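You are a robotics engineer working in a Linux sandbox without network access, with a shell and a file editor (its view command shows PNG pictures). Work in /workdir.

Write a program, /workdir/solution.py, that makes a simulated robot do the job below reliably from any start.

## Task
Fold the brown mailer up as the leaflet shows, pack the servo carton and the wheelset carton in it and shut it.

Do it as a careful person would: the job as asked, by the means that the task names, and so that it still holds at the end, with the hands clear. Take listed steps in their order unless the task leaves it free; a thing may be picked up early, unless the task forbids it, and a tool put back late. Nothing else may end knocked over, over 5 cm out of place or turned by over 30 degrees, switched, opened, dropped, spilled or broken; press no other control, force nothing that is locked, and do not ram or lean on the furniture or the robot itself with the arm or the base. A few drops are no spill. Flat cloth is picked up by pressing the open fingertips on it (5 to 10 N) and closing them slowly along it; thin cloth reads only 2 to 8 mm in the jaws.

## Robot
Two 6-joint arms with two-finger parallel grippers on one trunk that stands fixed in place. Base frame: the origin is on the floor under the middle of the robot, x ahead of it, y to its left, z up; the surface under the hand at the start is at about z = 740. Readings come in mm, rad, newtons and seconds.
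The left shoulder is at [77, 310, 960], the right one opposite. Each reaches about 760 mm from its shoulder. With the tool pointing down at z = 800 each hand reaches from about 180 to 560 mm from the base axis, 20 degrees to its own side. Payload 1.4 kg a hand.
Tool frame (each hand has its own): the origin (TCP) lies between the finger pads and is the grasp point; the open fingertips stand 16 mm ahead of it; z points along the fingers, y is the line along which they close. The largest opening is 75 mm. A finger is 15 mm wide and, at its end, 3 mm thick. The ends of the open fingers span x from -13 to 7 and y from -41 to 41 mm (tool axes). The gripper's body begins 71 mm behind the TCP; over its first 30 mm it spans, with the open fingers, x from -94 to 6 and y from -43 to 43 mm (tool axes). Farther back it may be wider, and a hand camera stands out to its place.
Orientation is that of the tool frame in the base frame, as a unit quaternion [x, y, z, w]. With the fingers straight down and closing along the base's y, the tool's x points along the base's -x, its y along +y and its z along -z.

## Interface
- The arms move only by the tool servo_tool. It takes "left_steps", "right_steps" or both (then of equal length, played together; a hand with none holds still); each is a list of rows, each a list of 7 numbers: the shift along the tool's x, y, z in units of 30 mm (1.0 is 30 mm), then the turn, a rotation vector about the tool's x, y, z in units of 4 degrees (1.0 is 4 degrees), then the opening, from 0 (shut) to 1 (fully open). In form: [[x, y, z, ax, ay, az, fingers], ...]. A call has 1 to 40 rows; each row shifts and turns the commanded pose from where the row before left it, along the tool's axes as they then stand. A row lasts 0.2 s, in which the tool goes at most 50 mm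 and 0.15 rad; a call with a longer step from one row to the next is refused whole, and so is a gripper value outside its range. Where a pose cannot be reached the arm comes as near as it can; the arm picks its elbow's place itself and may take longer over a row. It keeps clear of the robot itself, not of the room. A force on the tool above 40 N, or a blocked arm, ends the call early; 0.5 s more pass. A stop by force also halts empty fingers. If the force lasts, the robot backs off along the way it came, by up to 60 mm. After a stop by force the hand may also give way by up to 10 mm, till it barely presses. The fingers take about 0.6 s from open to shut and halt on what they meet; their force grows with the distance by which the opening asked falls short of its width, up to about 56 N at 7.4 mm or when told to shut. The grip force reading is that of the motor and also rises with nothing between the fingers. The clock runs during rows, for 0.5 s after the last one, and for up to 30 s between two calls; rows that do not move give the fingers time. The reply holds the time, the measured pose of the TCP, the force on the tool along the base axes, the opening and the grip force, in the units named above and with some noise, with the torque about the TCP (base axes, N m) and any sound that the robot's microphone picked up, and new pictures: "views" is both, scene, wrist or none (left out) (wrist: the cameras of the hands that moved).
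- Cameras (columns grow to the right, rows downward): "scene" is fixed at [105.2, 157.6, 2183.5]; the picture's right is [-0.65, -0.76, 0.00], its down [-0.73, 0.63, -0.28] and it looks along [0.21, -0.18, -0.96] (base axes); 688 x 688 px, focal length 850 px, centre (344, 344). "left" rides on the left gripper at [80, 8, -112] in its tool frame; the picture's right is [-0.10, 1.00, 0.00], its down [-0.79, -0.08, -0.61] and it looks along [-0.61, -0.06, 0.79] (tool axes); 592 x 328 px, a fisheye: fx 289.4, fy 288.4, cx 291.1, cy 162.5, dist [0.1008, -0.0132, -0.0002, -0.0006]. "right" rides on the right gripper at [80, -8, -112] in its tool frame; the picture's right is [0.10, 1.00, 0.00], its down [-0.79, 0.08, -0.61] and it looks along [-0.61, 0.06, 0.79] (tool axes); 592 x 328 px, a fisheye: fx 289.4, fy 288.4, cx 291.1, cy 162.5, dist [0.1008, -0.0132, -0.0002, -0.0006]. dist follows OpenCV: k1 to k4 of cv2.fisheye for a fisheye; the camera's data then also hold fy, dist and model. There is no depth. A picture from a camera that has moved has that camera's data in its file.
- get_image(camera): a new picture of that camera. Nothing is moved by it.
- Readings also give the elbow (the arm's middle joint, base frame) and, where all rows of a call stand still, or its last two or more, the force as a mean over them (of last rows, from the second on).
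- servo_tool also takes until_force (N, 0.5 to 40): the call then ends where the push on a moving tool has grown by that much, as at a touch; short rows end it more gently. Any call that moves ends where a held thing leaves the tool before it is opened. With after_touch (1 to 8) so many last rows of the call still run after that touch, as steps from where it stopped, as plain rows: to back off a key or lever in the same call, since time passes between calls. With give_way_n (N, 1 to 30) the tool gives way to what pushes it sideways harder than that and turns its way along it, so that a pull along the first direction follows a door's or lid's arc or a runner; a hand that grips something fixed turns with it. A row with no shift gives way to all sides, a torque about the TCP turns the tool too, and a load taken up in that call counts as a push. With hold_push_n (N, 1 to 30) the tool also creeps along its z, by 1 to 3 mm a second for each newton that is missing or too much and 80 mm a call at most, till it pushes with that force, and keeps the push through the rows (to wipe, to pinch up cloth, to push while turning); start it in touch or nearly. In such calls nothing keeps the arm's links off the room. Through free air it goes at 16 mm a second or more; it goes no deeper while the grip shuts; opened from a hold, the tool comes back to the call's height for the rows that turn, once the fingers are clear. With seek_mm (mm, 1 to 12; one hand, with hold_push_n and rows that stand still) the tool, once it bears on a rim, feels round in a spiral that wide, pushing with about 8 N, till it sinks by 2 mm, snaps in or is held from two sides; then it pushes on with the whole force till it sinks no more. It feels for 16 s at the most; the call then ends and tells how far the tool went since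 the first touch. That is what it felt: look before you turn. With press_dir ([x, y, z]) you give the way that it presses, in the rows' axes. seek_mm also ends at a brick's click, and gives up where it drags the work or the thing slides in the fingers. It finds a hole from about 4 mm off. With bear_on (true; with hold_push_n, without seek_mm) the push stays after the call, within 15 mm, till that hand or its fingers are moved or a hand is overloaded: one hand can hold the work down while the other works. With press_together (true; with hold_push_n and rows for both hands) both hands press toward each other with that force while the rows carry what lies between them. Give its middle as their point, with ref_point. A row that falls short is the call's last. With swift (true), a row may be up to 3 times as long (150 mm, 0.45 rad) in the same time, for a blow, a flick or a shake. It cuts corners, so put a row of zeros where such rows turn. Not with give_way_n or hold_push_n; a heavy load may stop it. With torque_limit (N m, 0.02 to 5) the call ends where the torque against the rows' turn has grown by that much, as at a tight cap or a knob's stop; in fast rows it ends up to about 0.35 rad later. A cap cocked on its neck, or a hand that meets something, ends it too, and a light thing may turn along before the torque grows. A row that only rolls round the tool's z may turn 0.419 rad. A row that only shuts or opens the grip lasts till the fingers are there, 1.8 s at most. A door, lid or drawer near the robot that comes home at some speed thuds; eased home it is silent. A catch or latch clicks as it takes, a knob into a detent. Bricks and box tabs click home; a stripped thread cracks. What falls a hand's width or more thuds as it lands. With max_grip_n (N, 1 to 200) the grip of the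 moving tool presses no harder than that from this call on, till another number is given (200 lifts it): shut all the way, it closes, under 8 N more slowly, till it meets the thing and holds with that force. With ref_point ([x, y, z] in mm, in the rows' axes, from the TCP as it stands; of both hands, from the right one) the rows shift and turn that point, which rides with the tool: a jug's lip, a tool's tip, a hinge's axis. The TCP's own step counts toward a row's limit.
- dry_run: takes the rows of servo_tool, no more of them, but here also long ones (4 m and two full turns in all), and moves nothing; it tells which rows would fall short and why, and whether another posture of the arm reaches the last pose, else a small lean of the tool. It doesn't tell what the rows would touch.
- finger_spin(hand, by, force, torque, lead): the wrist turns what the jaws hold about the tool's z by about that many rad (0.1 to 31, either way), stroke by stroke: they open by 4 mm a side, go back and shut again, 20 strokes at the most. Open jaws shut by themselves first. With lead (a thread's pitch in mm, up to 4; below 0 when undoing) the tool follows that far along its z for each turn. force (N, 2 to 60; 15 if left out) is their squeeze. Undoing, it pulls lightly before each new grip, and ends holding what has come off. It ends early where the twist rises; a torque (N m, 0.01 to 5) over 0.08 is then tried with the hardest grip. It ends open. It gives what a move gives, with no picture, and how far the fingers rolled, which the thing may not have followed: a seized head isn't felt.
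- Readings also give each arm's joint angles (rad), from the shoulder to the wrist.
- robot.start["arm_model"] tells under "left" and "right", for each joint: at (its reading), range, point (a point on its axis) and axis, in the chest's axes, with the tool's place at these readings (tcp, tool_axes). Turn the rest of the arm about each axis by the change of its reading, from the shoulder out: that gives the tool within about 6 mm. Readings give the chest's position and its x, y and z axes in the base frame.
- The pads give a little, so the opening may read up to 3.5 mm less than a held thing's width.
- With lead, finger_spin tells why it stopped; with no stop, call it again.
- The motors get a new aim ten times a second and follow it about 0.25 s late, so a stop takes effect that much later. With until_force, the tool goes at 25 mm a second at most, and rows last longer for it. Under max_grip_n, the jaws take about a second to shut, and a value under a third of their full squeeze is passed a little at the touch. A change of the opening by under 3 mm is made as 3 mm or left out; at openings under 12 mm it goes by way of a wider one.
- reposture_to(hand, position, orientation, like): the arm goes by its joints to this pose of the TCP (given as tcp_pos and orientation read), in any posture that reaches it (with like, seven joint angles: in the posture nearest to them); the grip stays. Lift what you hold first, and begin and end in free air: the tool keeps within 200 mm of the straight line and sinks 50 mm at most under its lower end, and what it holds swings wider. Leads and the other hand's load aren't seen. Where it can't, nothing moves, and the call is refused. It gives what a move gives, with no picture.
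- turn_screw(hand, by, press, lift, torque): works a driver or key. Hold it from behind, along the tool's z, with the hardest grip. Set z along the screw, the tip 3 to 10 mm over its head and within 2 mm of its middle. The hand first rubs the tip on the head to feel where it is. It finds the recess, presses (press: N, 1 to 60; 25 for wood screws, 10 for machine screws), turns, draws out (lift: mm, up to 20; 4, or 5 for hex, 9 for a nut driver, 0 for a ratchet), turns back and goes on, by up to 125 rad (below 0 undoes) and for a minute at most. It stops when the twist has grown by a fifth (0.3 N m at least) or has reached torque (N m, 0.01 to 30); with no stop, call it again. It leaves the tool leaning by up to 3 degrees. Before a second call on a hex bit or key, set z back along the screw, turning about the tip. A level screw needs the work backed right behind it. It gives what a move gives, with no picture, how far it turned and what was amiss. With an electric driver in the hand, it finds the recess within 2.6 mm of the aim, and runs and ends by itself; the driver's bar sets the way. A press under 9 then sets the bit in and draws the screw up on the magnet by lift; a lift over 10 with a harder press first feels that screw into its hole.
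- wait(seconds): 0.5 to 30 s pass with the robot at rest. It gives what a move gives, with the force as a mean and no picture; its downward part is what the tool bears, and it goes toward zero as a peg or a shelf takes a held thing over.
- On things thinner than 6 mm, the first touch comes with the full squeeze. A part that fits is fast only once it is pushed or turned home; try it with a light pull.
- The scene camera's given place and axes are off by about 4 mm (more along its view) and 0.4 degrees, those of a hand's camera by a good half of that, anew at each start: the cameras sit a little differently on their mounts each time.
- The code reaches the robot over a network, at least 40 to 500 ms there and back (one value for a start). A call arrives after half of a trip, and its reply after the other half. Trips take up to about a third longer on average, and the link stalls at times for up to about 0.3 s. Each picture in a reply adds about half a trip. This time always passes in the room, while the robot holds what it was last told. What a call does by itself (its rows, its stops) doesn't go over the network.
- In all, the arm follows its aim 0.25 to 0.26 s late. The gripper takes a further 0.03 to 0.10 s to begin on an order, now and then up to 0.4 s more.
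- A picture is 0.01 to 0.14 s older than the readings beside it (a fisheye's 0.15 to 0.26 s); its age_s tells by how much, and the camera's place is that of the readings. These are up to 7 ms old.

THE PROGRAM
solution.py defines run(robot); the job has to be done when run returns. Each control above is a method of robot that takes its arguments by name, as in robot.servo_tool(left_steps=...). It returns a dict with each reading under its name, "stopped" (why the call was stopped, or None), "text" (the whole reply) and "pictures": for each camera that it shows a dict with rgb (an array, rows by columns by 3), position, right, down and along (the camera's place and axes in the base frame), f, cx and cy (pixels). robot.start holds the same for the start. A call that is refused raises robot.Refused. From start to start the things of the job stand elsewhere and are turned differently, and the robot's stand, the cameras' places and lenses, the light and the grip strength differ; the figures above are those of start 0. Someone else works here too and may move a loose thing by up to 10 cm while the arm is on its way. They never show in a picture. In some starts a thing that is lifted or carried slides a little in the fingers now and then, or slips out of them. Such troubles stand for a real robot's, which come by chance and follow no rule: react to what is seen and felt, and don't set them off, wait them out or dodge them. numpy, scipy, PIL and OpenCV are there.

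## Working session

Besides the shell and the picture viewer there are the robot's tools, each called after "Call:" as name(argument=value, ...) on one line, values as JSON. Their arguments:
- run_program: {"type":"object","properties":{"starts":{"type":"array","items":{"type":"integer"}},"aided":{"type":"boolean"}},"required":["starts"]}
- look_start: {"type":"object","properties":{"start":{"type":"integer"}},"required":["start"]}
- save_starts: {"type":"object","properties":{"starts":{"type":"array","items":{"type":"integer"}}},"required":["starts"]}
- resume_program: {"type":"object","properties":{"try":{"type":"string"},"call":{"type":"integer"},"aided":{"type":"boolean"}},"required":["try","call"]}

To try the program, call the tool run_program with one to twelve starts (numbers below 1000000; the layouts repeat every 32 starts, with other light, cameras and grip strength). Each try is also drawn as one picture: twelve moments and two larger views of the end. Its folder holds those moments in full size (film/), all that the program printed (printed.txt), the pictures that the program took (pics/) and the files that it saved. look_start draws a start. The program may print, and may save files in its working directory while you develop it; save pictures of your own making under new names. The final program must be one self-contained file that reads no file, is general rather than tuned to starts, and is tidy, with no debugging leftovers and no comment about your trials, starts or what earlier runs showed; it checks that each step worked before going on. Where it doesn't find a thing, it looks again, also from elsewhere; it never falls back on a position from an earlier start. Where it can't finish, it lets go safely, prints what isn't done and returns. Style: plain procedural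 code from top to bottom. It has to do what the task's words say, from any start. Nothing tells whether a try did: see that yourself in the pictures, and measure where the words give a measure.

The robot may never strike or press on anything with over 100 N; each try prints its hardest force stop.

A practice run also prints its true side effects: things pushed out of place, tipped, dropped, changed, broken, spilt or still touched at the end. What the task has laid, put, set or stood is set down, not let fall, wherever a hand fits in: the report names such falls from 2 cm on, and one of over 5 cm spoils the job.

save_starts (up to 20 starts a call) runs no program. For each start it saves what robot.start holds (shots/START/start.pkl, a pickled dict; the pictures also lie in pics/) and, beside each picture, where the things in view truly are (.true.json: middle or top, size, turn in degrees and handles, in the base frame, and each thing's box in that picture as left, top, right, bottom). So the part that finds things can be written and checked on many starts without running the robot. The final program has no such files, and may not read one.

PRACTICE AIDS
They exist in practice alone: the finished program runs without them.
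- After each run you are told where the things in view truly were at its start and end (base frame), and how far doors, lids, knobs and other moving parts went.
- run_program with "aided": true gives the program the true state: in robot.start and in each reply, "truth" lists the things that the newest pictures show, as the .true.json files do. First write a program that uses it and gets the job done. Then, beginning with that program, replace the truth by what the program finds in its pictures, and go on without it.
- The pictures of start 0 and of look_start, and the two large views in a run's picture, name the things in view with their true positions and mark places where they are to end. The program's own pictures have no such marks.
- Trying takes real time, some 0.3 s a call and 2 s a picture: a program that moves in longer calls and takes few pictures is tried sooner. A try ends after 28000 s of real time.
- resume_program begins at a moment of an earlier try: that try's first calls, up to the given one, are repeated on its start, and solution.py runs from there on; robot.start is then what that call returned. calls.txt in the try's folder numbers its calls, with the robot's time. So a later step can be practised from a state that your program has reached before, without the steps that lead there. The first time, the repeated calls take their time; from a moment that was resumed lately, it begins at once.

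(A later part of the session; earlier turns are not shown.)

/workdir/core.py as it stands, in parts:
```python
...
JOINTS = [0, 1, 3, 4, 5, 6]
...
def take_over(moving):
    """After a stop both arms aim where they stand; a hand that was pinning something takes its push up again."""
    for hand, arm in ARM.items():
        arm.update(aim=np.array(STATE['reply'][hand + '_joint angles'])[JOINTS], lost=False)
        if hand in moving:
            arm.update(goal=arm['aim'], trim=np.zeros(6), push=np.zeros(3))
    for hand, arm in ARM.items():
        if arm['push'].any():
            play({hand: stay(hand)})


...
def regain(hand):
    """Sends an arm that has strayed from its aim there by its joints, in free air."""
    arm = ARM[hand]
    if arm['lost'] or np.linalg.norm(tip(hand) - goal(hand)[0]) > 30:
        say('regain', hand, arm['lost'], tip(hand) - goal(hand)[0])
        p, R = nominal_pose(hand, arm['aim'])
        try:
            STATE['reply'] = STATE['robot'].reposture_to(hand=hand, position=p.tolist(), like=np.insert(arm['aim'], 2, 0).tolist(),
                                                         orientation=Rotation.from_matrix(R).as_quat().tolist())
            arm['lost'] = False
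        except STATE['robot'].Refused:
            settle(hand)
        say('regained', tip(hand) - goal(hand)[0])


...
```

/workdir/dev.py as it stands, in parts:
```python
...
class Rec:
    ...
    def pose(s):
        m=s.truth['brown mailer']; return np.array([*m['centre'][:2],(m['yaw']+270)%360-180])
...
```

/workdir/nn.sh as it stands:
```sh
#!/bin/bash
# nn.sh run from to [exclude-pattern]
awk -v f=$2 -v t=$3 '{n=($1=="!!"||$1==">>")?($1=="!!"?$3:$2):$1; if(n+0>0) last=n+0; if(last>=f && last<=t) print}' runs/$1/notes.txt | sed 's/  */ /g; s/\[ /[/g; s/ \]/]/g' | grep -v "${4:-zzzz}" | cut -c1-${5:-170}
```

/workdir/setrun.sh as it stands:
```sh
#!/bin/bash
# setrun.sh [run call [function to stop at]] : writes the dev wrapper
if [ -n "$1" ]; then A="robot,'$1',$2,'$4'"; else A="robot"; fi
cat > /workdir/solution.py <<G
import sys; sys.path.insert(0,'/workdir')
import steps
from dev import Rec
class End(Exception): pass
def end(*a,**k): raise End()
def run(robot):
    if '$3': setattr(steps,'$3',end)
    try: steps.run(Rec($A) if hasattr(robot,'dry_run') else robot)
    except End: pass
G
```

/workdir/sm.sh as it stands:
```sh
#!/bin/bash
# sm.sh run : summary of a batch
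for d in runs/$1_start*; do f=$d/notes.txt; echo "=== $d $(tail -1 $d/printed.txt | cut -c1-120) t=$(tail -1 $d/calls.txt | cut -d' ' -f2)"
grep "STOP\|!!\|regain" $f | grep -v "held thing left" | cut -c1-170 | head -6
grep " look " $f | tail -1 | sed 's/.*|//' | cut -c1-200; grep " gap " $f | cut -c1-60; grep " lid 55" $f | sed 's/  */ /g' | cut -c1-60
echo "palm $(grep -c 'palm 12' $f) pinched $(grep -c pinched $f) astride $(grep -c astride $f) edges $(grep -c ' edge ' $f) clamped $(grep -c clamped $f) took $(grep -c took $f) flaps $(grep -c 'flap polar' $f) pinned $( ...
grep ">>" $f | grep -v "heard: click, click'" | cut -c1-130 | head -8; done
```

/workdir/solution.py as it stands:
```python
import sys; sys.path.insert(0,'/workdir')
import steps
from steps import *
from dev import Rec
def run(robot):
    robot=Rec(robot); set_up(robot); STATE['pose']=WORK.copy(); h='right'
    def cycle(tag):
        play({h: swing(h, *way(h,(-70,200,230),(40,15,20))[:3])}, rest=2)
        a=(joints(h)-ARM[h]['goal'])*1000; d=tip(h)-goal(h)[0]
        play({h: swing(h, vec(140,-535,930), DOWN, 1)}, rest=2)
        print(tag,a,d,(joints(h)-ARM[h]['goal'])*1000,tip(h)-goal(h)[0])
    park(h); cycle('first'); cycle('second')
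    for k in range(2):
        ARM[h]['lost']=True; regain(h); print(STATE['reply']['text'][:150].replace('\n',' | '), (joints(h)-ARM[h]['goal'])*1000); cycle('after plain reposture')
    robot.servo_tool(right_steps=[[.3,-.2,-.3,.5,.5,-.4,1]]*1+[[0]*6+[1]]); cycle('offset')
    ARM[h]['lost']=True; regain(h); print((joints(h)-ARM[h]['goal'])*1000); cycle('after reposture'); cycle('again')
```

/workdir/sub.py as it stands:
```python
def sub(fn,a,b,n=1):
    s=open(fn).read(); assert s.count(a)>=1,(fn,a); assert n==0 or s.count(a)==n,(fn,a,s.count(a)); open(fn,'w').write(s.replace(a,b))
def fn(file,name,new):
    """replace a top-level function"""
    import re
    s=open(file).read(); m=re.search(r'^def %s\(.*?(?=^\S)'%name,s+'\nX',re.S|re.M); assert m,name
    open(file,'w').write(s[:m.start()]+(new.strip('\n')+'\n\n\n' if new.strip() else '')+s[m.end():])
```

```bash
cd /workdir && python3 - <<'E'
from sub import *
sub('core.py','''    """After a stop both arms aim where they stand; a hand that was pinning something takes its push up again."""''','''    """After a stop both arms aim about where they stand; a hand that was pinning something takes its push up again."""''')
sub('core.py',"[JOINTS], lost=False)\n        if hand in moving","[JOINTS], lost=True)\n        if hand in moving")
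sub('core.py','''    """Sends an arm that has strayed from its aim there by its joints, in free air."""''','''    """Sends an arm whose aim is in doubt there by its joints, in free air; the rows' steps then count from that pose."""''')
E
./setrun.sh 074_start12 349
```

```text
(no output)
```

Call:
resume_program(try="074_start12", call=349, aided=true)

```text
start 12: the program ran to its end; ended at 1059 s after 194 calls; force stops 1, the hardest at 49 N; side effects: none; picture: runs/076_start12/film.png
truly, at the start (base frame, mm): brown mailer middle [447.0, -134.0, 741.0], turned -71.0 degrees; servo carton middle [408.0, 255.0, 750.0], turned 43.0 degrees; brown mailer inside top [451.0, -133.0, 743.0], turned -71.0 degrees; wheelset carton middle [438.0, -392.0, 749.0], turned 144.0 degrees; brown mailer left inner wall middle [385.0, 48.0, 741.0], turned to 0.0 degrees (shut 90.0, open 0.0); brown mailer left wall top middle [396.0, 14.0, 741.0], turned to 0.0 degrees (shut 90.0, open 0.0); brown mailer left outer wall middle [408.0, -20.0, 741.0], turned to -0.0 degrees (shut 90.0, open 0.0); brown mailer left front ear middle [331.0, -59.0, 741.0], turned to -0.0 degrees (shut 90.0, open 0.0); brown mailer right front ear middle [401.0, -265.0, 741.0], turned to -0.0 degrees (shut 90.0, open 0.0); brown mailer front wall middle [365.0, -162.0, 741.0], turned to 0.0 degrees (shut 90.0, open 0.0); brown mailer left back ear middle [492.0, -4.0, 741.0], turned to 0.0 degrees (shut 90.0, open 0.0); brown mailer right outer wall middle [486.0, -249.0, 741.0], turned to -0.0 degrees (shut 90.0, open 0.0); brown mailer right wall top middle [497.0, -283.0, 741.0], turned to 0.0 degrees (shut 90.0, open 0.0); brown mailer right inner wall middle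 [509.0, -316.0, 741.0], turned to 0.0 degrees (shut 90.0, open 0.0); brown mailer left lid wing middle [577.0, 17.0, 741.0], turned to 0.0 degrees (shut 90.0, open 0.0); brown mailer back wall middle [529.0, -106.0, 741.0], turned to -0.0 degrees (shut 90.0, open 0.0)
truly, at the end (base frame, mm): brown mailer middle [414.0, 0.0, 741.0], turned -93.0 degrees; servo carton middle [414.0, 26.0, 753.0], turned -3.0 degrees
truly, parts that move: brown mailer left inner wall turns from 90 (shut) to 0 (open) degrees: 0 at the start, 0 to 122.5 on the way, 92.5 at the end; brown mailer left wall top turns from 90 (shut) to 0 (open) degrees: 0 at the start, 0 to 88.2 on the way, 86.8 at the end; brown mailer left outer wall turns from 90 (shut) to 0 (open) degrees: -0 at the start, -0 to 90.4 on the way, 89.6 at the end; brown mailer left front ear turns from 90 (shut) to 0 (open) degrees: -0 at the start, -9.1 to 155.2 on the way, 89.5 at the end; brown mailer right front ear turns from 90 (shut) to 0 (open) degrees: -0 at the start, -9.1 to 153.9 on the way, 89.5 at the end; brown mailer front wall turns from 90 (shut) to 0 (open) degrees: 0 at the start, 0 to 139.3 on the way, 89.2 at the end; brown mailer left back ear turns from 90 (shut) to 0 (open) degrees: 0 at the start, -0.8 to 152.5 on the way, 89.5 at the end; brown mailer right outer wall turns from 90 (shut) to 0 (open) degrees: -0 at the start, -0 to 90.4 on the way, 89.6 at the end
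Done: the mailer is folded, packed and shut.
```

Call:
run_program(starts=[17,19,20,22,23,24], aided=true)

```text
start 17: the program ran to its end; ended at 1048 s after 549 calls; force stops 0; side effects: none; picture: runs/077_start17/film.png
truly, at the start (base frame, mm): brown mailer middle [456.0, -42.0, 741.0], turned -73.0 degrees; servo carton middle [500.0, 311.0, 750.0], turned 66.0 degrees; brown mailer inside top [459.0, -41.0, 743.0], turned -73.0 degrees; wheelset carton middle [540.0, -382.0, 749.0], turned -116.0 degrees; brown mailer left front ear middle [342.0, 37.0, 741.0], turned to -0.0 degrees (shut 90.0, open 0.0); brown mailer left inner wall middle [398.0, 141.0, 741.0], turned to 0.0 degrees (shut 90.0, open 0.0); brown mailer left wall top middle [409.0, 108.0, 741.0], turned to 0.0 degrees (shut 90.0, open 0.0); brown mailer left outer wall middle [420.0, 74.0, 741.0], turned to -0.0 degrees (shut 90.0, open 0.0); brown mailer front wall middle [373.0, -68.0, 741.0], turned to 0.0 degrees (shut 90.0, open 0.0); brown mailer left back ear middle [504.0, 87.0, 741.0], turned to 0.0 degrees (shut 90.0, open 0.0); brown mailer right front ear middle [407.0, -171.0, 741.0], turned to -0.0 degrees (shut 90.0, open 0.0); brown mailer back wall middle [538.0, -16.0, 741.0], turned to -0.0 degrees (shut 90.0, open 0.0); brown mailer right inner wall middle [513.0, -225.0, 741.0], turned to 0.0 degrees (shut 90.0, open 0.0); brown mailer left lid wing middle [589.0, 105.0, 741.0], turned to 0.0 degrees (shut 90.0, open 0.0); brown mailer right outer wall middle [492.0, -158.0, 741.0], turned to -0.0 degrees (shut 90.0, open 0.0); brown mailer right wall top middle [502.0, -192.0, 741.0], turned to 0.0 degrees (shut 90.0, open 0.0)
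truly, at the end (base frame, mm): brown mailer middle [422.0, -2.0, 741.0], turned -91.0 degrees; servo carton middle [423.0, 25.0, 753.0], turned 0.0 degrees
truly, parts that move: brown mailer left front ear turns from 90 (shut) to 0 (open) degrees: -0 at the start, -4.1 to 149.4 on the way, 89.5 at the end; brown mailer left inner wall turns from 90 (shut) to 0 (open) degrees: 0 at the start, 0 to 116 on the way, 92.4 at the end; brown mailer left wall top turns from 90 (shut) to 0 (open) degrees: 0 at the start, 0 to 88.3 on the way, 87 at the end; brown mailer left outer wall turns from 90 (shut) to 0 (open) degrees: -0 at the start, -0.1 to 90.4 on the way, 89.6 at the end; brown mailer front wall turns from 90 (shut) to 0 (open) degrees: 0 at the start, 0 to 136.8 on the way, 89.2 at the end; brown mailer left back ear turns from 90 (shut) to 0 (open) degrees: 0 at the start, -0.9 to 149.4 on the way, 89.5 at the end; brown mailer right front ear turns from 90 (shut) to 0 (open) degrees: -0 at the start, -4.1 to 148.2 on the way, 89.5 at the end; brown mailer back wall turns from 90 (shut) to 0 (open) degrees: -0 at the start, -0 to 138.2 on the way, 91 at the end
Done: the mailer is folded, packed and shut.

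start 19: the program ran to its end; ended at 1178 s after 580 calls; force stops 0; side effects: none; picture: runs/077_start19/film.png
truly, at the start (base frame, mm): brown mailer middle [381.0, -13.0, 741.0], turned -42.0 degrees; servo carton middle [386.0, 301.0, 750.0], turned -83.0 degrees; brown mailer inside top [384.0, -10.0, 743.0], turned -42.0 degrees; wheelset carton middle [376.0, -370.0, 749.0], turned -119.0 degrees; brown mailer left back ear middle [358.0, 123.0, 741.0], turned to 0.0 degrees (shut 90.0, open 0.0); brown mailer left wall top middle [265.0, 93.0, 741.0], turned to 0.0 degrees (shut 90.0, open 0.0); brown mailer left outer wall middle [292.0, 69.0, 741.0], turned to -0.0 degrees (shut 90.0, open 0.0); brown mailer right front ear middle [404.0, -149.0, 741.0], turned to -0.0 degrees (shut 90.0, open 0.0); brown mailer left inner wall middle [239.0, 117.0, 741.0], turned to 0.0 degrees (shut 90.0, open 0.0); brown mailer front wall middle [323.0, -76.0, 741.0], turned to 0.0 degrees (shut 90.0, open 0.0); brown mailer left lid wing middle [422.0, 182.0, 741.0], turned to 0.0 degrees (shut 90.0, open 0.0); brown mailer left front ear middle [243.0, -2.0, 741.0], turned to -0.0 degrees (shut 90.0, open 0.0); brown mailer back wall middle [439.0, 51.0, 741.0], turned to -0.0 degrees (shut 90.0, open 0.0); brown mailer right outer wall middle [470.0, -94.0, 741.0], turned to -0.0 degrees (shut 90.0, open 0.0); brown mailer right wall top middle [497.0, -119.0, 741.0], turned to 0.0 degrees (shut 90.0, open 0.0); brown mailer right inner wall middle [523.0, -142.0, 741.0], turned to 0.0 degrees (shut 90.0, open 0.0)
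truly, at the end (base frame, mm): brown mailer middle [424.0, -5.0, 741.0], turned -90.0 degrees; servo carton middle [425.0, 23.0, 753.0], turned 0.0 degrees
truly, parts that move: brown mailer left back ear turns from 90 (shut) to 0 (open) degrees: 0 at the start, -0.9 to 156.7 on the way, 89.5 at the end; brown mailer left wall top turns from 90 (shut) to 0 (open) degrees: 0 at the start, 0 to 88.5 on the way, 87.2 at the end; brown mailer left outer wall turns from 90 (shut) to 0 (open) degrees: -0 at the start, -0 to 90.4 on the way, 89.6 at the end; brown mailer right front ear turns from 90 (shut) to 0 (open) degrees: -0 at the start, -5 to 153.6 on the way, 89.5 at the end; brown mailer left inner wall turns from 90 (shut) to 0 (open) degrees: 0 at the start, 0 to 115.8 on the way, 92.1 at the end; brown mailer front wall turns from 90 (shut) to 0 (open) degrees: 0 at the start, 0 to 137.4 on the way, 89.2 at the end; brown mailer left lid wing turns from 90 (shut) to 0 (open) degrees: 0 at the start, 0 to 159.1 on the way, 93.1 at the end; brown mailer left front ear turns from 90 (shut) to 0 (open) degrees: -0 at the start, -5 to 148.7 on the way, 89.5 at the end
Done: the mailer is folded, packed and shut.

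start 20: the program ran to its end; ended at 1018 s after 518 calls; force stops 0; side effects: none; picture: runs/077_start20/film.png
truly, at the start (base frame, mm): brown mailer middle [487.0, -42.0, 741.0], turned -121.0 degrees; servo carton middle [502.0, 379.0, 750.0], turned 14.0 degrees; brown mailer inside top [490.0, -44.0, 743.0], turned -121.0 degrees; wheelset carton middle [507.0, -329.0, 749.0], turned 160.0 degrees; brown mailer right inner wall middle [388.0, -206.0, 741.0], turned to 0.0 degrees (shut 90.0, open 0.0); brown mailer right wall top middle [406.0, -176.0, 741.0], turned to 0.0 degrees (shut 90.0, open 0.0)
truly, at the end (base frame, mm): brown mailer middle [426.0, 3.0, 741.0], turned -89.0 degrees; servo carton middle [425.0, 29.0, 753.0], turned 2.0 degrees; brown mailer inside top [430.0, 3.0, 743.0], turned -89.0 degrees
truly, parts that move: brown mailer right inner wall turns from 90 (shut) to 0 (open) degrees: 0 at the start, 0 to 116.6 on the way, 91.9 at the end; brown mailer right wall top turns from 90 (shut) to 0 (open) degrees: 0 at the start, 0 to 88.9 on the way, 87.5 at the end; brown mailer front wall turns from 90 (shut) to 0 (open) degrees: 0 at the start, 0 to 138.1 on the way, 89.2 at the end; brown mailer right front ear turns from 90 (shut) to 0 (open) degrees: -0 at the start, -6.4 to 150.5 on the way, 89.5 at the end; brown mailer left front ear turns from 90 (shut) to 0 (open) degrees: -0 at the start, -6.4 to 150.1 on the way, 89.5 at the end; brown mailer right outer wall turns from 90 (shut) to 0 (open) degrees: -0 at the start, -0 to 90.4 on the way, 89.6 at the end; brown mailer left outer wall turns from 90 (shut) to 0 (open) degrees: -0 at the start, -0 to 90.4 on the way, 89.6 at the end;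 brown mailer left wall top turns from 90 (shut) to 0 (open) degrees: 0 at the start, -0.2 to 98.7 on the way, 88.3 at the end
Done: the mailer is folded, packed and shut.

start 22: the program ran to its end; ended at 1019 s after 550 calls; force stops 2, the hardest at 40 N; side effects: none; picture: runs/077_start22/film.png
truly, at the start (base frame, mm): brown mailer middle [431.0, -123.0, 741.0], turned -113.0 degrees; servo carton middle [489.0, 290.0, 750.0], turned -54.0 degrees; brown mailer inside top [435.0, -124.0, 743.0], turned -113.0 degrees; wheelset carton middle [483.0, -357.0, 749.0], turned -22.0 degrees; brown mailer left front ear middle [396.0, 11.0, 741.0], turned to -0.0 degrees (shut 90.0, open 0.0); brown mailer front wall middle [352.0, -88.0, 741.0], turned to 0.0 degrees (shut 90.0, open 0.0); brown mailer left wall top middle [493.0, 21.0, 741.0], turned to 0.0 degrees (shut 90.0, open 0.0); brown mailer left outer wall middle [479.0, -12.0, 741.0], turned to -0.0 degrees (shut 90.0, open 0.0); brown mailer left inner wall middle [507.0, 54.0, 741.0], turned to 0.0 degrees (shut 90.0, open 0.0); brown mailer left back ear middle [552.0, -57.0, 741.0], turned to 0.0 degrees (shut 90.0, open 0.0); brown mailer right front ear middle [310.0, -189.0, 741.0], turned to -0.0 degrees (shut 90.0, open 0.0); brown mailer right inner wall middle [354.0, -299.0, 741.0], turned to 0.0 degrees (shut 90.0, open 0.0); brown mailer back wall middle [510.0, -157.0, 741.0], turned to -0.0 degrees (shut 90.0, open 0.0); brown mailer right wall top middle [368.0, -267.0, 741.0], turned to 0.0 degrees (shut 90.0, open 0.0); brown mailer right outer wall middle [383.0, -234.0, 741.0], turned to -0.0 degrees (shut 90.0, open 0.0); brown mailer left lid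 wing middle [628.0, -98.0, 741.0], turned to 0.0 degrees (shut 90.0, open 0.0)
truly, at the end (base frame, mm): brown mailer middle [416.0, -4.0, 741.0], turned -93.0 degrees; servo carton middle [423.0, 22.0, 753.0], turned -3.0 degrees
truly, parts that move: brown mailer left front ear turns from 90 (shut) to 0 (open) degrees: -0 at the start, -4.4 to 150.8 on the way, 89.5 at the end; brown mailer front wall turns from 90 (shut) to 0 (open) degrees: 0 at the start, -0.2 to 137 on the way, 89.3 at the end; brown mailer left wall top turns from 90 (shut) to 0 (open) degrees: 0 at the start, -0.1 to 89.2 on the way, 87.8 at the end; brown mailer left outer wall turns from 90 (shut) to 0 (open) degrees: -0 at the start, -0.1 to 90.4 on the way, 89.6 at the end; brown mailer left inner wall turns from 90 (shut) to 0 (open) degrees: 0 at the start, 0 to 136.8 on the way, 91.5 at the end; brown mailer left back ear turns from 90 (shut) to 0 (open) degrees: 0 at the start, -5.1 to 161.2 on the way, 89.7 at the end; brown mailer right front ear turns from 90 (shut) to 0 (open) degrees: -0 at the start, -4.4 to 151.5 on the way, 89.5 at the end; brown mailer right inner wall turns from 90 (shut) to 0 (open) degrees: 0 at the start, 0 to 122.1 on the way, 96.1 at the end
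Done: the mailer is folded, packed and shut.

start 23: the program ran to its end; ended at 1048 s after 545 calls; force stops 0; side effects: none; picture: runs/077_start23/film.png
truly, at the start (base frame, mm): brown mailer middle [453.0, -95.0, 741.0], turned -56.0 degrees; servo carton middle [505.0, 189.0, 750.0], turned -114.0 degrees; brown mailer inside top [457.0, -92.0, 743.0], turned -56.0 degrees; wheelset carton middle [444.0, -339.0, 749.0], turned 102.0 degrees; brown mailer right front ear middle [443.0, -232.0, 741.0], turned to -0.0 degrees (shut 90.0, open 0.0)
truly, at the end (base frame, mm): brown mailer middle [421.0, 1.0, 741.0], turned -90.0 degrees; servo carton middle [424.0, 28.0, 753.0], turned 180.0 degrees
truly, parts that move: brown mailer right front ear turns from 90 (shut) to 0 (open) degrees: -0 at the start, -6.1 to 152.6 on the way, 89.5 at the end; brown mailer left wall top turns from 90 (shut) to 0 (open) degrees: 0 at the start, 0 to 87 on the way, 85.7 at the end; brown mailer left outer wall turns from 90 (shut) to 0 (open) degrees: -0 at the start, -0 to 90.4 on the way, 89.6 at the end; brown mailer left inner wall turns from 90 (shut) to 0 (open) degrees: 0 at the start, 0 to 118.1 on the way, 93.7 at the end; brown mailer left front ear turns from 90 (shut) to 0 (open) degrees: -0 at the start, -6.1 to 149.3 on the way, 89.5 at the end; brown mailer left back ear turns from 90 (shut) to 0 (open) degrees: 0 at the start, -0.8 to 151.2 on the way, 89.5 at the end; brown mailer front wall turns from 90 (shut) to 0 (open) degrees: 0 at the start, 0 to 137.9 on the way, 89.3 at the end; brown mailer back wall turns from 90 (shut) to 0 (open) degrees: -0 at the start, -0 to 138.6 on the way, 91 at the end
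Done: the mailer is folded, packed and shut.

start 24: the program ran to its end; ended at 1185 s after 595 calls; force stops 0; side effects: none; picture: runs/077_start24/film.png
truly, at the start (base frame, mm): brown mailer middle [423.0, -75.0, 741.0], turned -52.0 degrees; servo carton middle [387.0, 283.0, 750.0], turned 9.0 degrees; brown mailer inside top [427.0, -73.0, 743.0], turned -52.0 degrees; wheelset carton middle [434.0, -384.0, 749.0], turned -164.0 degrees; brown mailer front wall middle [355.0, -128.0, 741.0], turned to 0.0 degrees (shut 90.0, open 0.0); brown mailer right front ear middle [423.0, -213.0, 741.0], turned to -0.0 degrees (shut 90.0, open 0.0); brown mailer left front ear middle [289.0, -42.0, 741.0], turned to -0.0 degrees (shut 90.0, open 0.0); brown mailer right outer wall middle [498.0, -171.0, 741.0], turned to -0.0 degrees (shut 90.0, open 0.0); brown mailer right wall top middle [520.0, -199.0, 741.0], turned to 0.0 degrees (shut 90.0, open 0.0); brown mailer left inner wall middle [306.0, 76.0, 741.0], turned to 0.0 degrees (shut 90.0, open 0.0); brown mailer left wall top middle [327.0, 49.0, 741.0], turned to 0.0 degrees (shut 90.0, open 0.0); brown mailer left outer wall middle [349.0, 20.0, 741.0], turned to -0.0 degrees (shut 90.0, open 0.0); brown mailer right inner wall middle [541.0, -227.0, 741.0], turned to 0.0 degrees (shut 90.0, open 0.0); brown mailer back wall middle [492.0, -22.0, 741.0], turned to -0.0 degrees (shut 90.0, open 0.0); brown mailer right back ear middle [557.0, -109.0, 741.0], turned to 0.0 degrees (shut 90.0, open 0.0); brown mailer left back ear middle [424.0, 63.0, 741.0], turned to 0.0 degrees (shut 90.0, open 0.0)
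truly, at the end (base frame, mm): brown mailer middle [423.0, -8.0, 741.0], turned -90.0 degrees; servo carton middle [424.0, 19.0, 753.0], turned 0.0 degrees
truly, parts that move: brown mailer front wall turns from 90 (shut) to 0 (open) degrees: 0 at the start, 0 to 137.8 on the way, 89.3 at the end; brown mailer right front ear turns from 90 (shut) to 0 (open) degrees: -0 at the start, -5.8 to 152.3 on the way, 89.5 at the end; brown mailer left front ear turns from 90 (shut) to 0 (open) degrees: -0 at the start, -5.8 to 148.4 on the way, 89.5 at the end; brown mailer right outer wall turns from 90 (shut) to 0 (open) degrees: -0 at the start, -0 to 90.4 on the way, 89.6 at the end; brown mailer right wall top turns from 90 (shut) to 0 (open) degrees: 0 at the start, -0.1 to 94.9 on the way, 88.6 at the end; brown mailer left inner wall turns from 90 (shut) to 0 (open) degrees: 0 at the start, 0 to 121.3 on the way, 92 at the end; brown mailer left wall top turns from 90 (shut) to 0 (open) degrees: 0 at the start, 0 to 88.7 on the way, 87.3 at the end; brown mailer left outer wall turns from 90 (shut) to 0 (open) degrees: -0 at the start, -0 to 90.4 on the way, 89.6 at the end
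Done: the mailer is folded, packed and shut.
```

```bash
cd /workdir && ./sm.sh 076; ./sm.sh 077
```

```text
=== runs/076_start12 Done: the mailer is folded, packed and shut. t=1059.1
!! stopped 348 stopped in row 1 (right hand): the force on the tool passed its limit at 49 N (the readings are from after the
regain right True [-1.3 -4.8 -6.5]
regained [-2.1 -1.4 -4.1]
regain left True [-1.7  0.5 -2.6]
regained [-2.1  0.  -1.8]
 BW=91.0 FW=89.2 LIW=92.5 LLW=94.9 LOW=89.6 LWT=86.8 lid=91.5 RBE=89.5 RIW=89.1 RLW=94.7 ROW=89.6 RWT=90.2 TF=88.1
542 1054 gap [10.2, 9.2, 10.5, 10.0] r [ -2.4 129.8  94.1] f
514 997 lid 55 [414. 0. -3.] pin [-5.2 82.4 62.3] r [-10.4 -
palm 3 pinched 6 astride 1 edges 3 clamped 1 took 4 flaps 9 pinned 1 squeezed 2 cal 1
=== runs/077_start17 Done: the mailer is folded, packed and shut. t=1048.3
regain left True [-1.2 -1.5 -1. ]
regained [-1.9  1.1 -1.4]
regain right True [-1.7  0.  -2. ]
regained [-1.2  1.2 -1.7]
 BW=91.0 FW=89.2 LIW=92.4 LLW=93.8 LOW=89.6 LWT=87.0 lid=91.5 RBE=89.5 RIW=90.6 RLW=95.4 ROW=89.6 RWT=88.7 TF=88.1
548 1043 gap [10.5, 10.5, 10.8, 11.0] r [ -2.  130.8  94.6] 
516 978 lid 55 [422. -2. -2.] pin [-6. 82.1 61.8] r [-12.7 -
palm 4 pinched 6 astride 1 edges 3 clamped 1 took 4 flaps 9 pinned 1 squeezed 2 cal 1
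   >> 215 ['the right forearm leant on something, up to 5 N']
   >> 216 ['the right forearm leant on something, up to 5 N']
   >> 218 ['the right forearm leant on something, up to 5 N']
   >> 220 ['the right forearm leant on something, up to 5 N']
   >> 222 ['the right forearm leant on something, up to 5 N']
=== runs/077_start19 Done: the mailer is folded, packed and shut. t=1178.2
regain left True [-1.4  1.5 -2.4]
regained [-0.7  2.2 -2. ]
regain right True [ 1.4 -4.  -5.4]
regained [-0.  -2.4 -4.9]
regain left True [-3.  -1.3 -0.3]
regained [-3.  -0.  -0.6]
 BW=91.0 FW=89.2 LIW=92.1 LLW=93.1 LOW=89.6 LWT=87.2 lid=91.5 RBE=89.5 RIW=90.9 RLW=95.8 ROW=89.6 RWT=88.5 TF=88.1
579 1173 gap [11.2, 10.5, 11.5, 11.2] r [ -0.9 131.   94.1] 
547 1108 lid 55 [425. -5. 0.] pin [-5.1 83.2 62.1] r [-12. -
palm 3 pinched 6 astride 1 edges 3 clamped 1 took 6 flaps 9 pinned 1 squeezed 2 cal 1
=== runs/077_start20 Done: the mailer is folded, packed and shut. t=1018.1
 BW=91.0 FW=89.2 LIW=91.1 LLW=91.5 LOW=89.6 LWT=88.3 lid=91.5 RBE=89.5 RIW=91.9 RLW=94.1 ROW=89.6 RWT=87.5 TF=88.1
517 1013 gap [10.5, 10.2, 10.0, 9.8] r [  0.2 133.9  93.2] f
489 951 lid 55 [426. 3. 1.] pin [-3.7 84.3 61.8] r [ -9. -11
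palm 2 pinched 6 astride 1 edges 3 clamped 1 took 4 flaps 9 pinned 1 squeezed 2 cal 1
=== runs/077_start22 Done: the mailer is folded, packed and shut. t=1018.5
!! stopped 249 stopped in row 2 (right hand): the force on the tool passed its limit at 40 N (the readings are from after the
!! stopped 259 stopped in row 1 (right hand): the force on the tool passed its limit at 40 N (the readings are from after the
regain right True [-0.8 -3.4 -9.8]
regained [-2.4 -1.4 -7.3]
regain left True [-0.4  2.1 -2.5]
regained [-1.   1.3 -1.9]
 BW=91.0 FW=89.3 LIW=91.5 LLW=93.1 LOW=89.6 LWT=87.8 lid=91.5 RBE=89.5 RIW=96.1 RLW=94.9 ROW=89.6 RWT=83.2 TF=88.1
549 1013 gap [10.2, 10.2, 10.0, 9.8] r [ -2.  132.3  95.7] f
517 949 lid 55 [416. -4. -3.] pin [-5.4 86. 59.4] r [-11.4 -
palm 3 pinched 6 astride 1 edges 3 clamped 1 took 4 flaps 9 pinned 1 squeezed 2 cal 1
=== runs/077_start23 Done: the mailer is folded, packed and shut. t=1048.3
regain left True [-1.2 -2.2 -3. ]
regained [-1.2  0.4 -1.6]
regain right True [-0.9  2.   1.2]
regained [-1.   2.   0.8]
 BW=91.0 FW=89.3 LIW=93.7 LLW=92.6 LOW=89.6 LWT=85.7 lid=91.5 RBE=89.5 RIW=91.2 RLW=93.8 ROW=89.6 RWT=88.1 TF=88.1
544 1043 gap [11.5, 11.2, 11.5, 11.5] r [ -0.3 131.   93.3] 
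512 978 lid 55 [421. 1. 0.] pin [-2.7 84.1 61.1] r [ -8.6 -1
palm 3 pinched 6 astride 1 edges 3 clamped 1 took 4 flaps 9 pinned 1 squeezed 2 cal 1
=== runs/077_start24 Done: the mailer is folded, packed and shut. t=1184.7
regain right True [-0.5 -2.1 -2.5]
regained [-2.9 -1.7 -3.3]
regain left True [ 0.5  1.2 -1. ]
regained [-0.5  0.8 -0.7]
regain left True [-1.4 -0.7 -0.9]
regained [-2.8  0.6 -1. ]
 BW=91.0 FW=89.3 LIW=92.0 LLW=98.7 LOW=89.6 LWT=87.3 lid=91.5 RBE=89.5 RIW=90.8 RLW=96.5 ROW=89.6 RWT=88.6 TF=88.1
594 1179 gap [10.8, 10.2, 10.5, 10.2] r [ -1.  132.1  92.2] 
562 1114 lid 55 [422. -8. 0.] pin [-4.6 83.4 61.2] r [-10.4 
palm 5 pinched 6 astride 1 edges 3 clamped 1 took 6 flaps 9 pinned 1 squeezed 2 cal 1
```

```bash
cd /workdir && ls && wc -l core.py sight.py steps.py && ./nn.sh 077_start17 205 228 "zzzz" 220
```

```text
__pycache__
an.py
build.py
cal0.pkl
cal0.py
cal1.py
caps.npy
col.py
core.py
core040.py
core049.py
core052.py
core056.py
core057.py
core063.py
core_v1.py
dev.py
dist.py
e1.py
e2.py
e3.py
e4.py
ed.py
ed2.py
ed3.py
ed4.py
ed5.py
ed6.py
exp.py
final.py
final071.py
fing.py
fitc.py
fits.py
fr.py
geo0.py
ik1.py
k2.py
kin.py
lid2.py
lidchk.py
mock.py
nn.sh
nt.sh
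off.py
pics
plan.py
poses.npy
replay.py
runs
selfc.py
setrun.sh
setx.sh
sheet.py
shots
sight.py
sight042.py
sight057.py
sight063.py
sight_v1.py
sm.sh
sol028.py
sol030.py
sol032.py
sol033.py
sol034.py
solution.py
spheres.npy
start0
steps.py
steps028.py
steps036.py
steps037.py
steps040.py
steps041.py
steps042.py
steps047.py
steps049.py
steps052.py
steps056.py
steps057.py
steps063.py
steps072.py
steps_v1.py
stiff.py
sub.py
sv.py
sv2.py
t.py
t1.py
t2.py
t3.py
tab.py
tab2.py
tc.py
tc2.py
tone.py
top.py
top2.py
tops.py
tt.py
v
vis0.py
vl.py
vm.py
x1.py
x2.py
x3.py
  478 core.py
  171 sight.py
 1016 steps.py
 1665 total
205 412 39 polar 27 36 short [0.9 2.1 0.5] lag 4 lead [0.4 0.8 1.5] give [0.7 0.6 -0.1]
206 413 58 polar 59 41 short [-5.6 -5.4 1.7] lag -8 lead [-3.5 -3. 2.6] give [0.5 0.9 -0.5]
207 414 78 polar 67 35 short [1.1 1.6 -0.1] lag 3 lead [-2.8 -1.8 2.6] give [0.8 0.7 -0.5]
208 415 98 polar 91 39 short [-2.9 -0.9 -1.] lag -1 lead [-4.8 -2.4 1.9] give [0.9 0.4 -0.5]
209 416 117 polar 106 35 short [2. 1.2 -1.6] lag 2 lead [-3.3 -1.6 0.8] give [1. 0.1 -0.5]
210 418 137 polar 124 34 short [3.2 1.3 -0.8] lag 2 lead [-1.1 -0.7 0.2] give [1. -0.2 -0.5]
211 419 155 polar 148 34 short [1.1 -1.7 -3.5] lag -3 lead [-0.3 -1.9 -2.2] give [0.1 -0. 0.3]
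212 426 flap polar 151 34 l [41.9 55.6 26.9] f [0.9 -0.1 0.]
 >> 215 ['the right forearm leant on something, up to 5 N']
215 432 nudged l [41. 116.6 119.] f [-0.4 1. 1.5]
 >> 216 ['the right forearm leant on something, up to 5 N']
 >> 218 ['the right forearm leant on something, up to 5 N']
219 look [418.4 -1. 0.8] err [-10.6 -5. -0.2] cost -30412 wrong 0 [0] bw=92 | BW=92.2 FW=90.7 LFE=87.8 lid=5.5 RBE=93.5 RFE=86.0
 >> 220 ['the right forearm leant on something, up to 5 N']
221 look [418.4 -0.1 0.8] err [-10.6 -4.1 -0.2] cost -29362 wrong 0 [] bw=92 | BW=92.2 FW=90.8 lid=5.5 RBE=93.5 RFE=86.0
 >> 222 ['the right forearm leant on something, up to 5 N']
224 446 edge l [-1.5 218.7 -1.9] f [0.5 -6.4 -2.8]
225 448 peel 16 polar 17 123 l [3.9 205. 33.7] f [-0.7 -5.1 -1.8]
226 449 peel 28 polar 34 105 l [6.5 175.5 55.2] f [-0.5 -2. -0.7]
228 look [420.7 -6.9 -1.2] err [-10.3 -3.9 -0.2] cost -43766 wrong 0 [] bw=81 | BW=79.9 FW=91.3 LFE=87.8 LIW=8.0 LWT=15.8 lid=5.4 RBE=93.4 RFE=86.0
```

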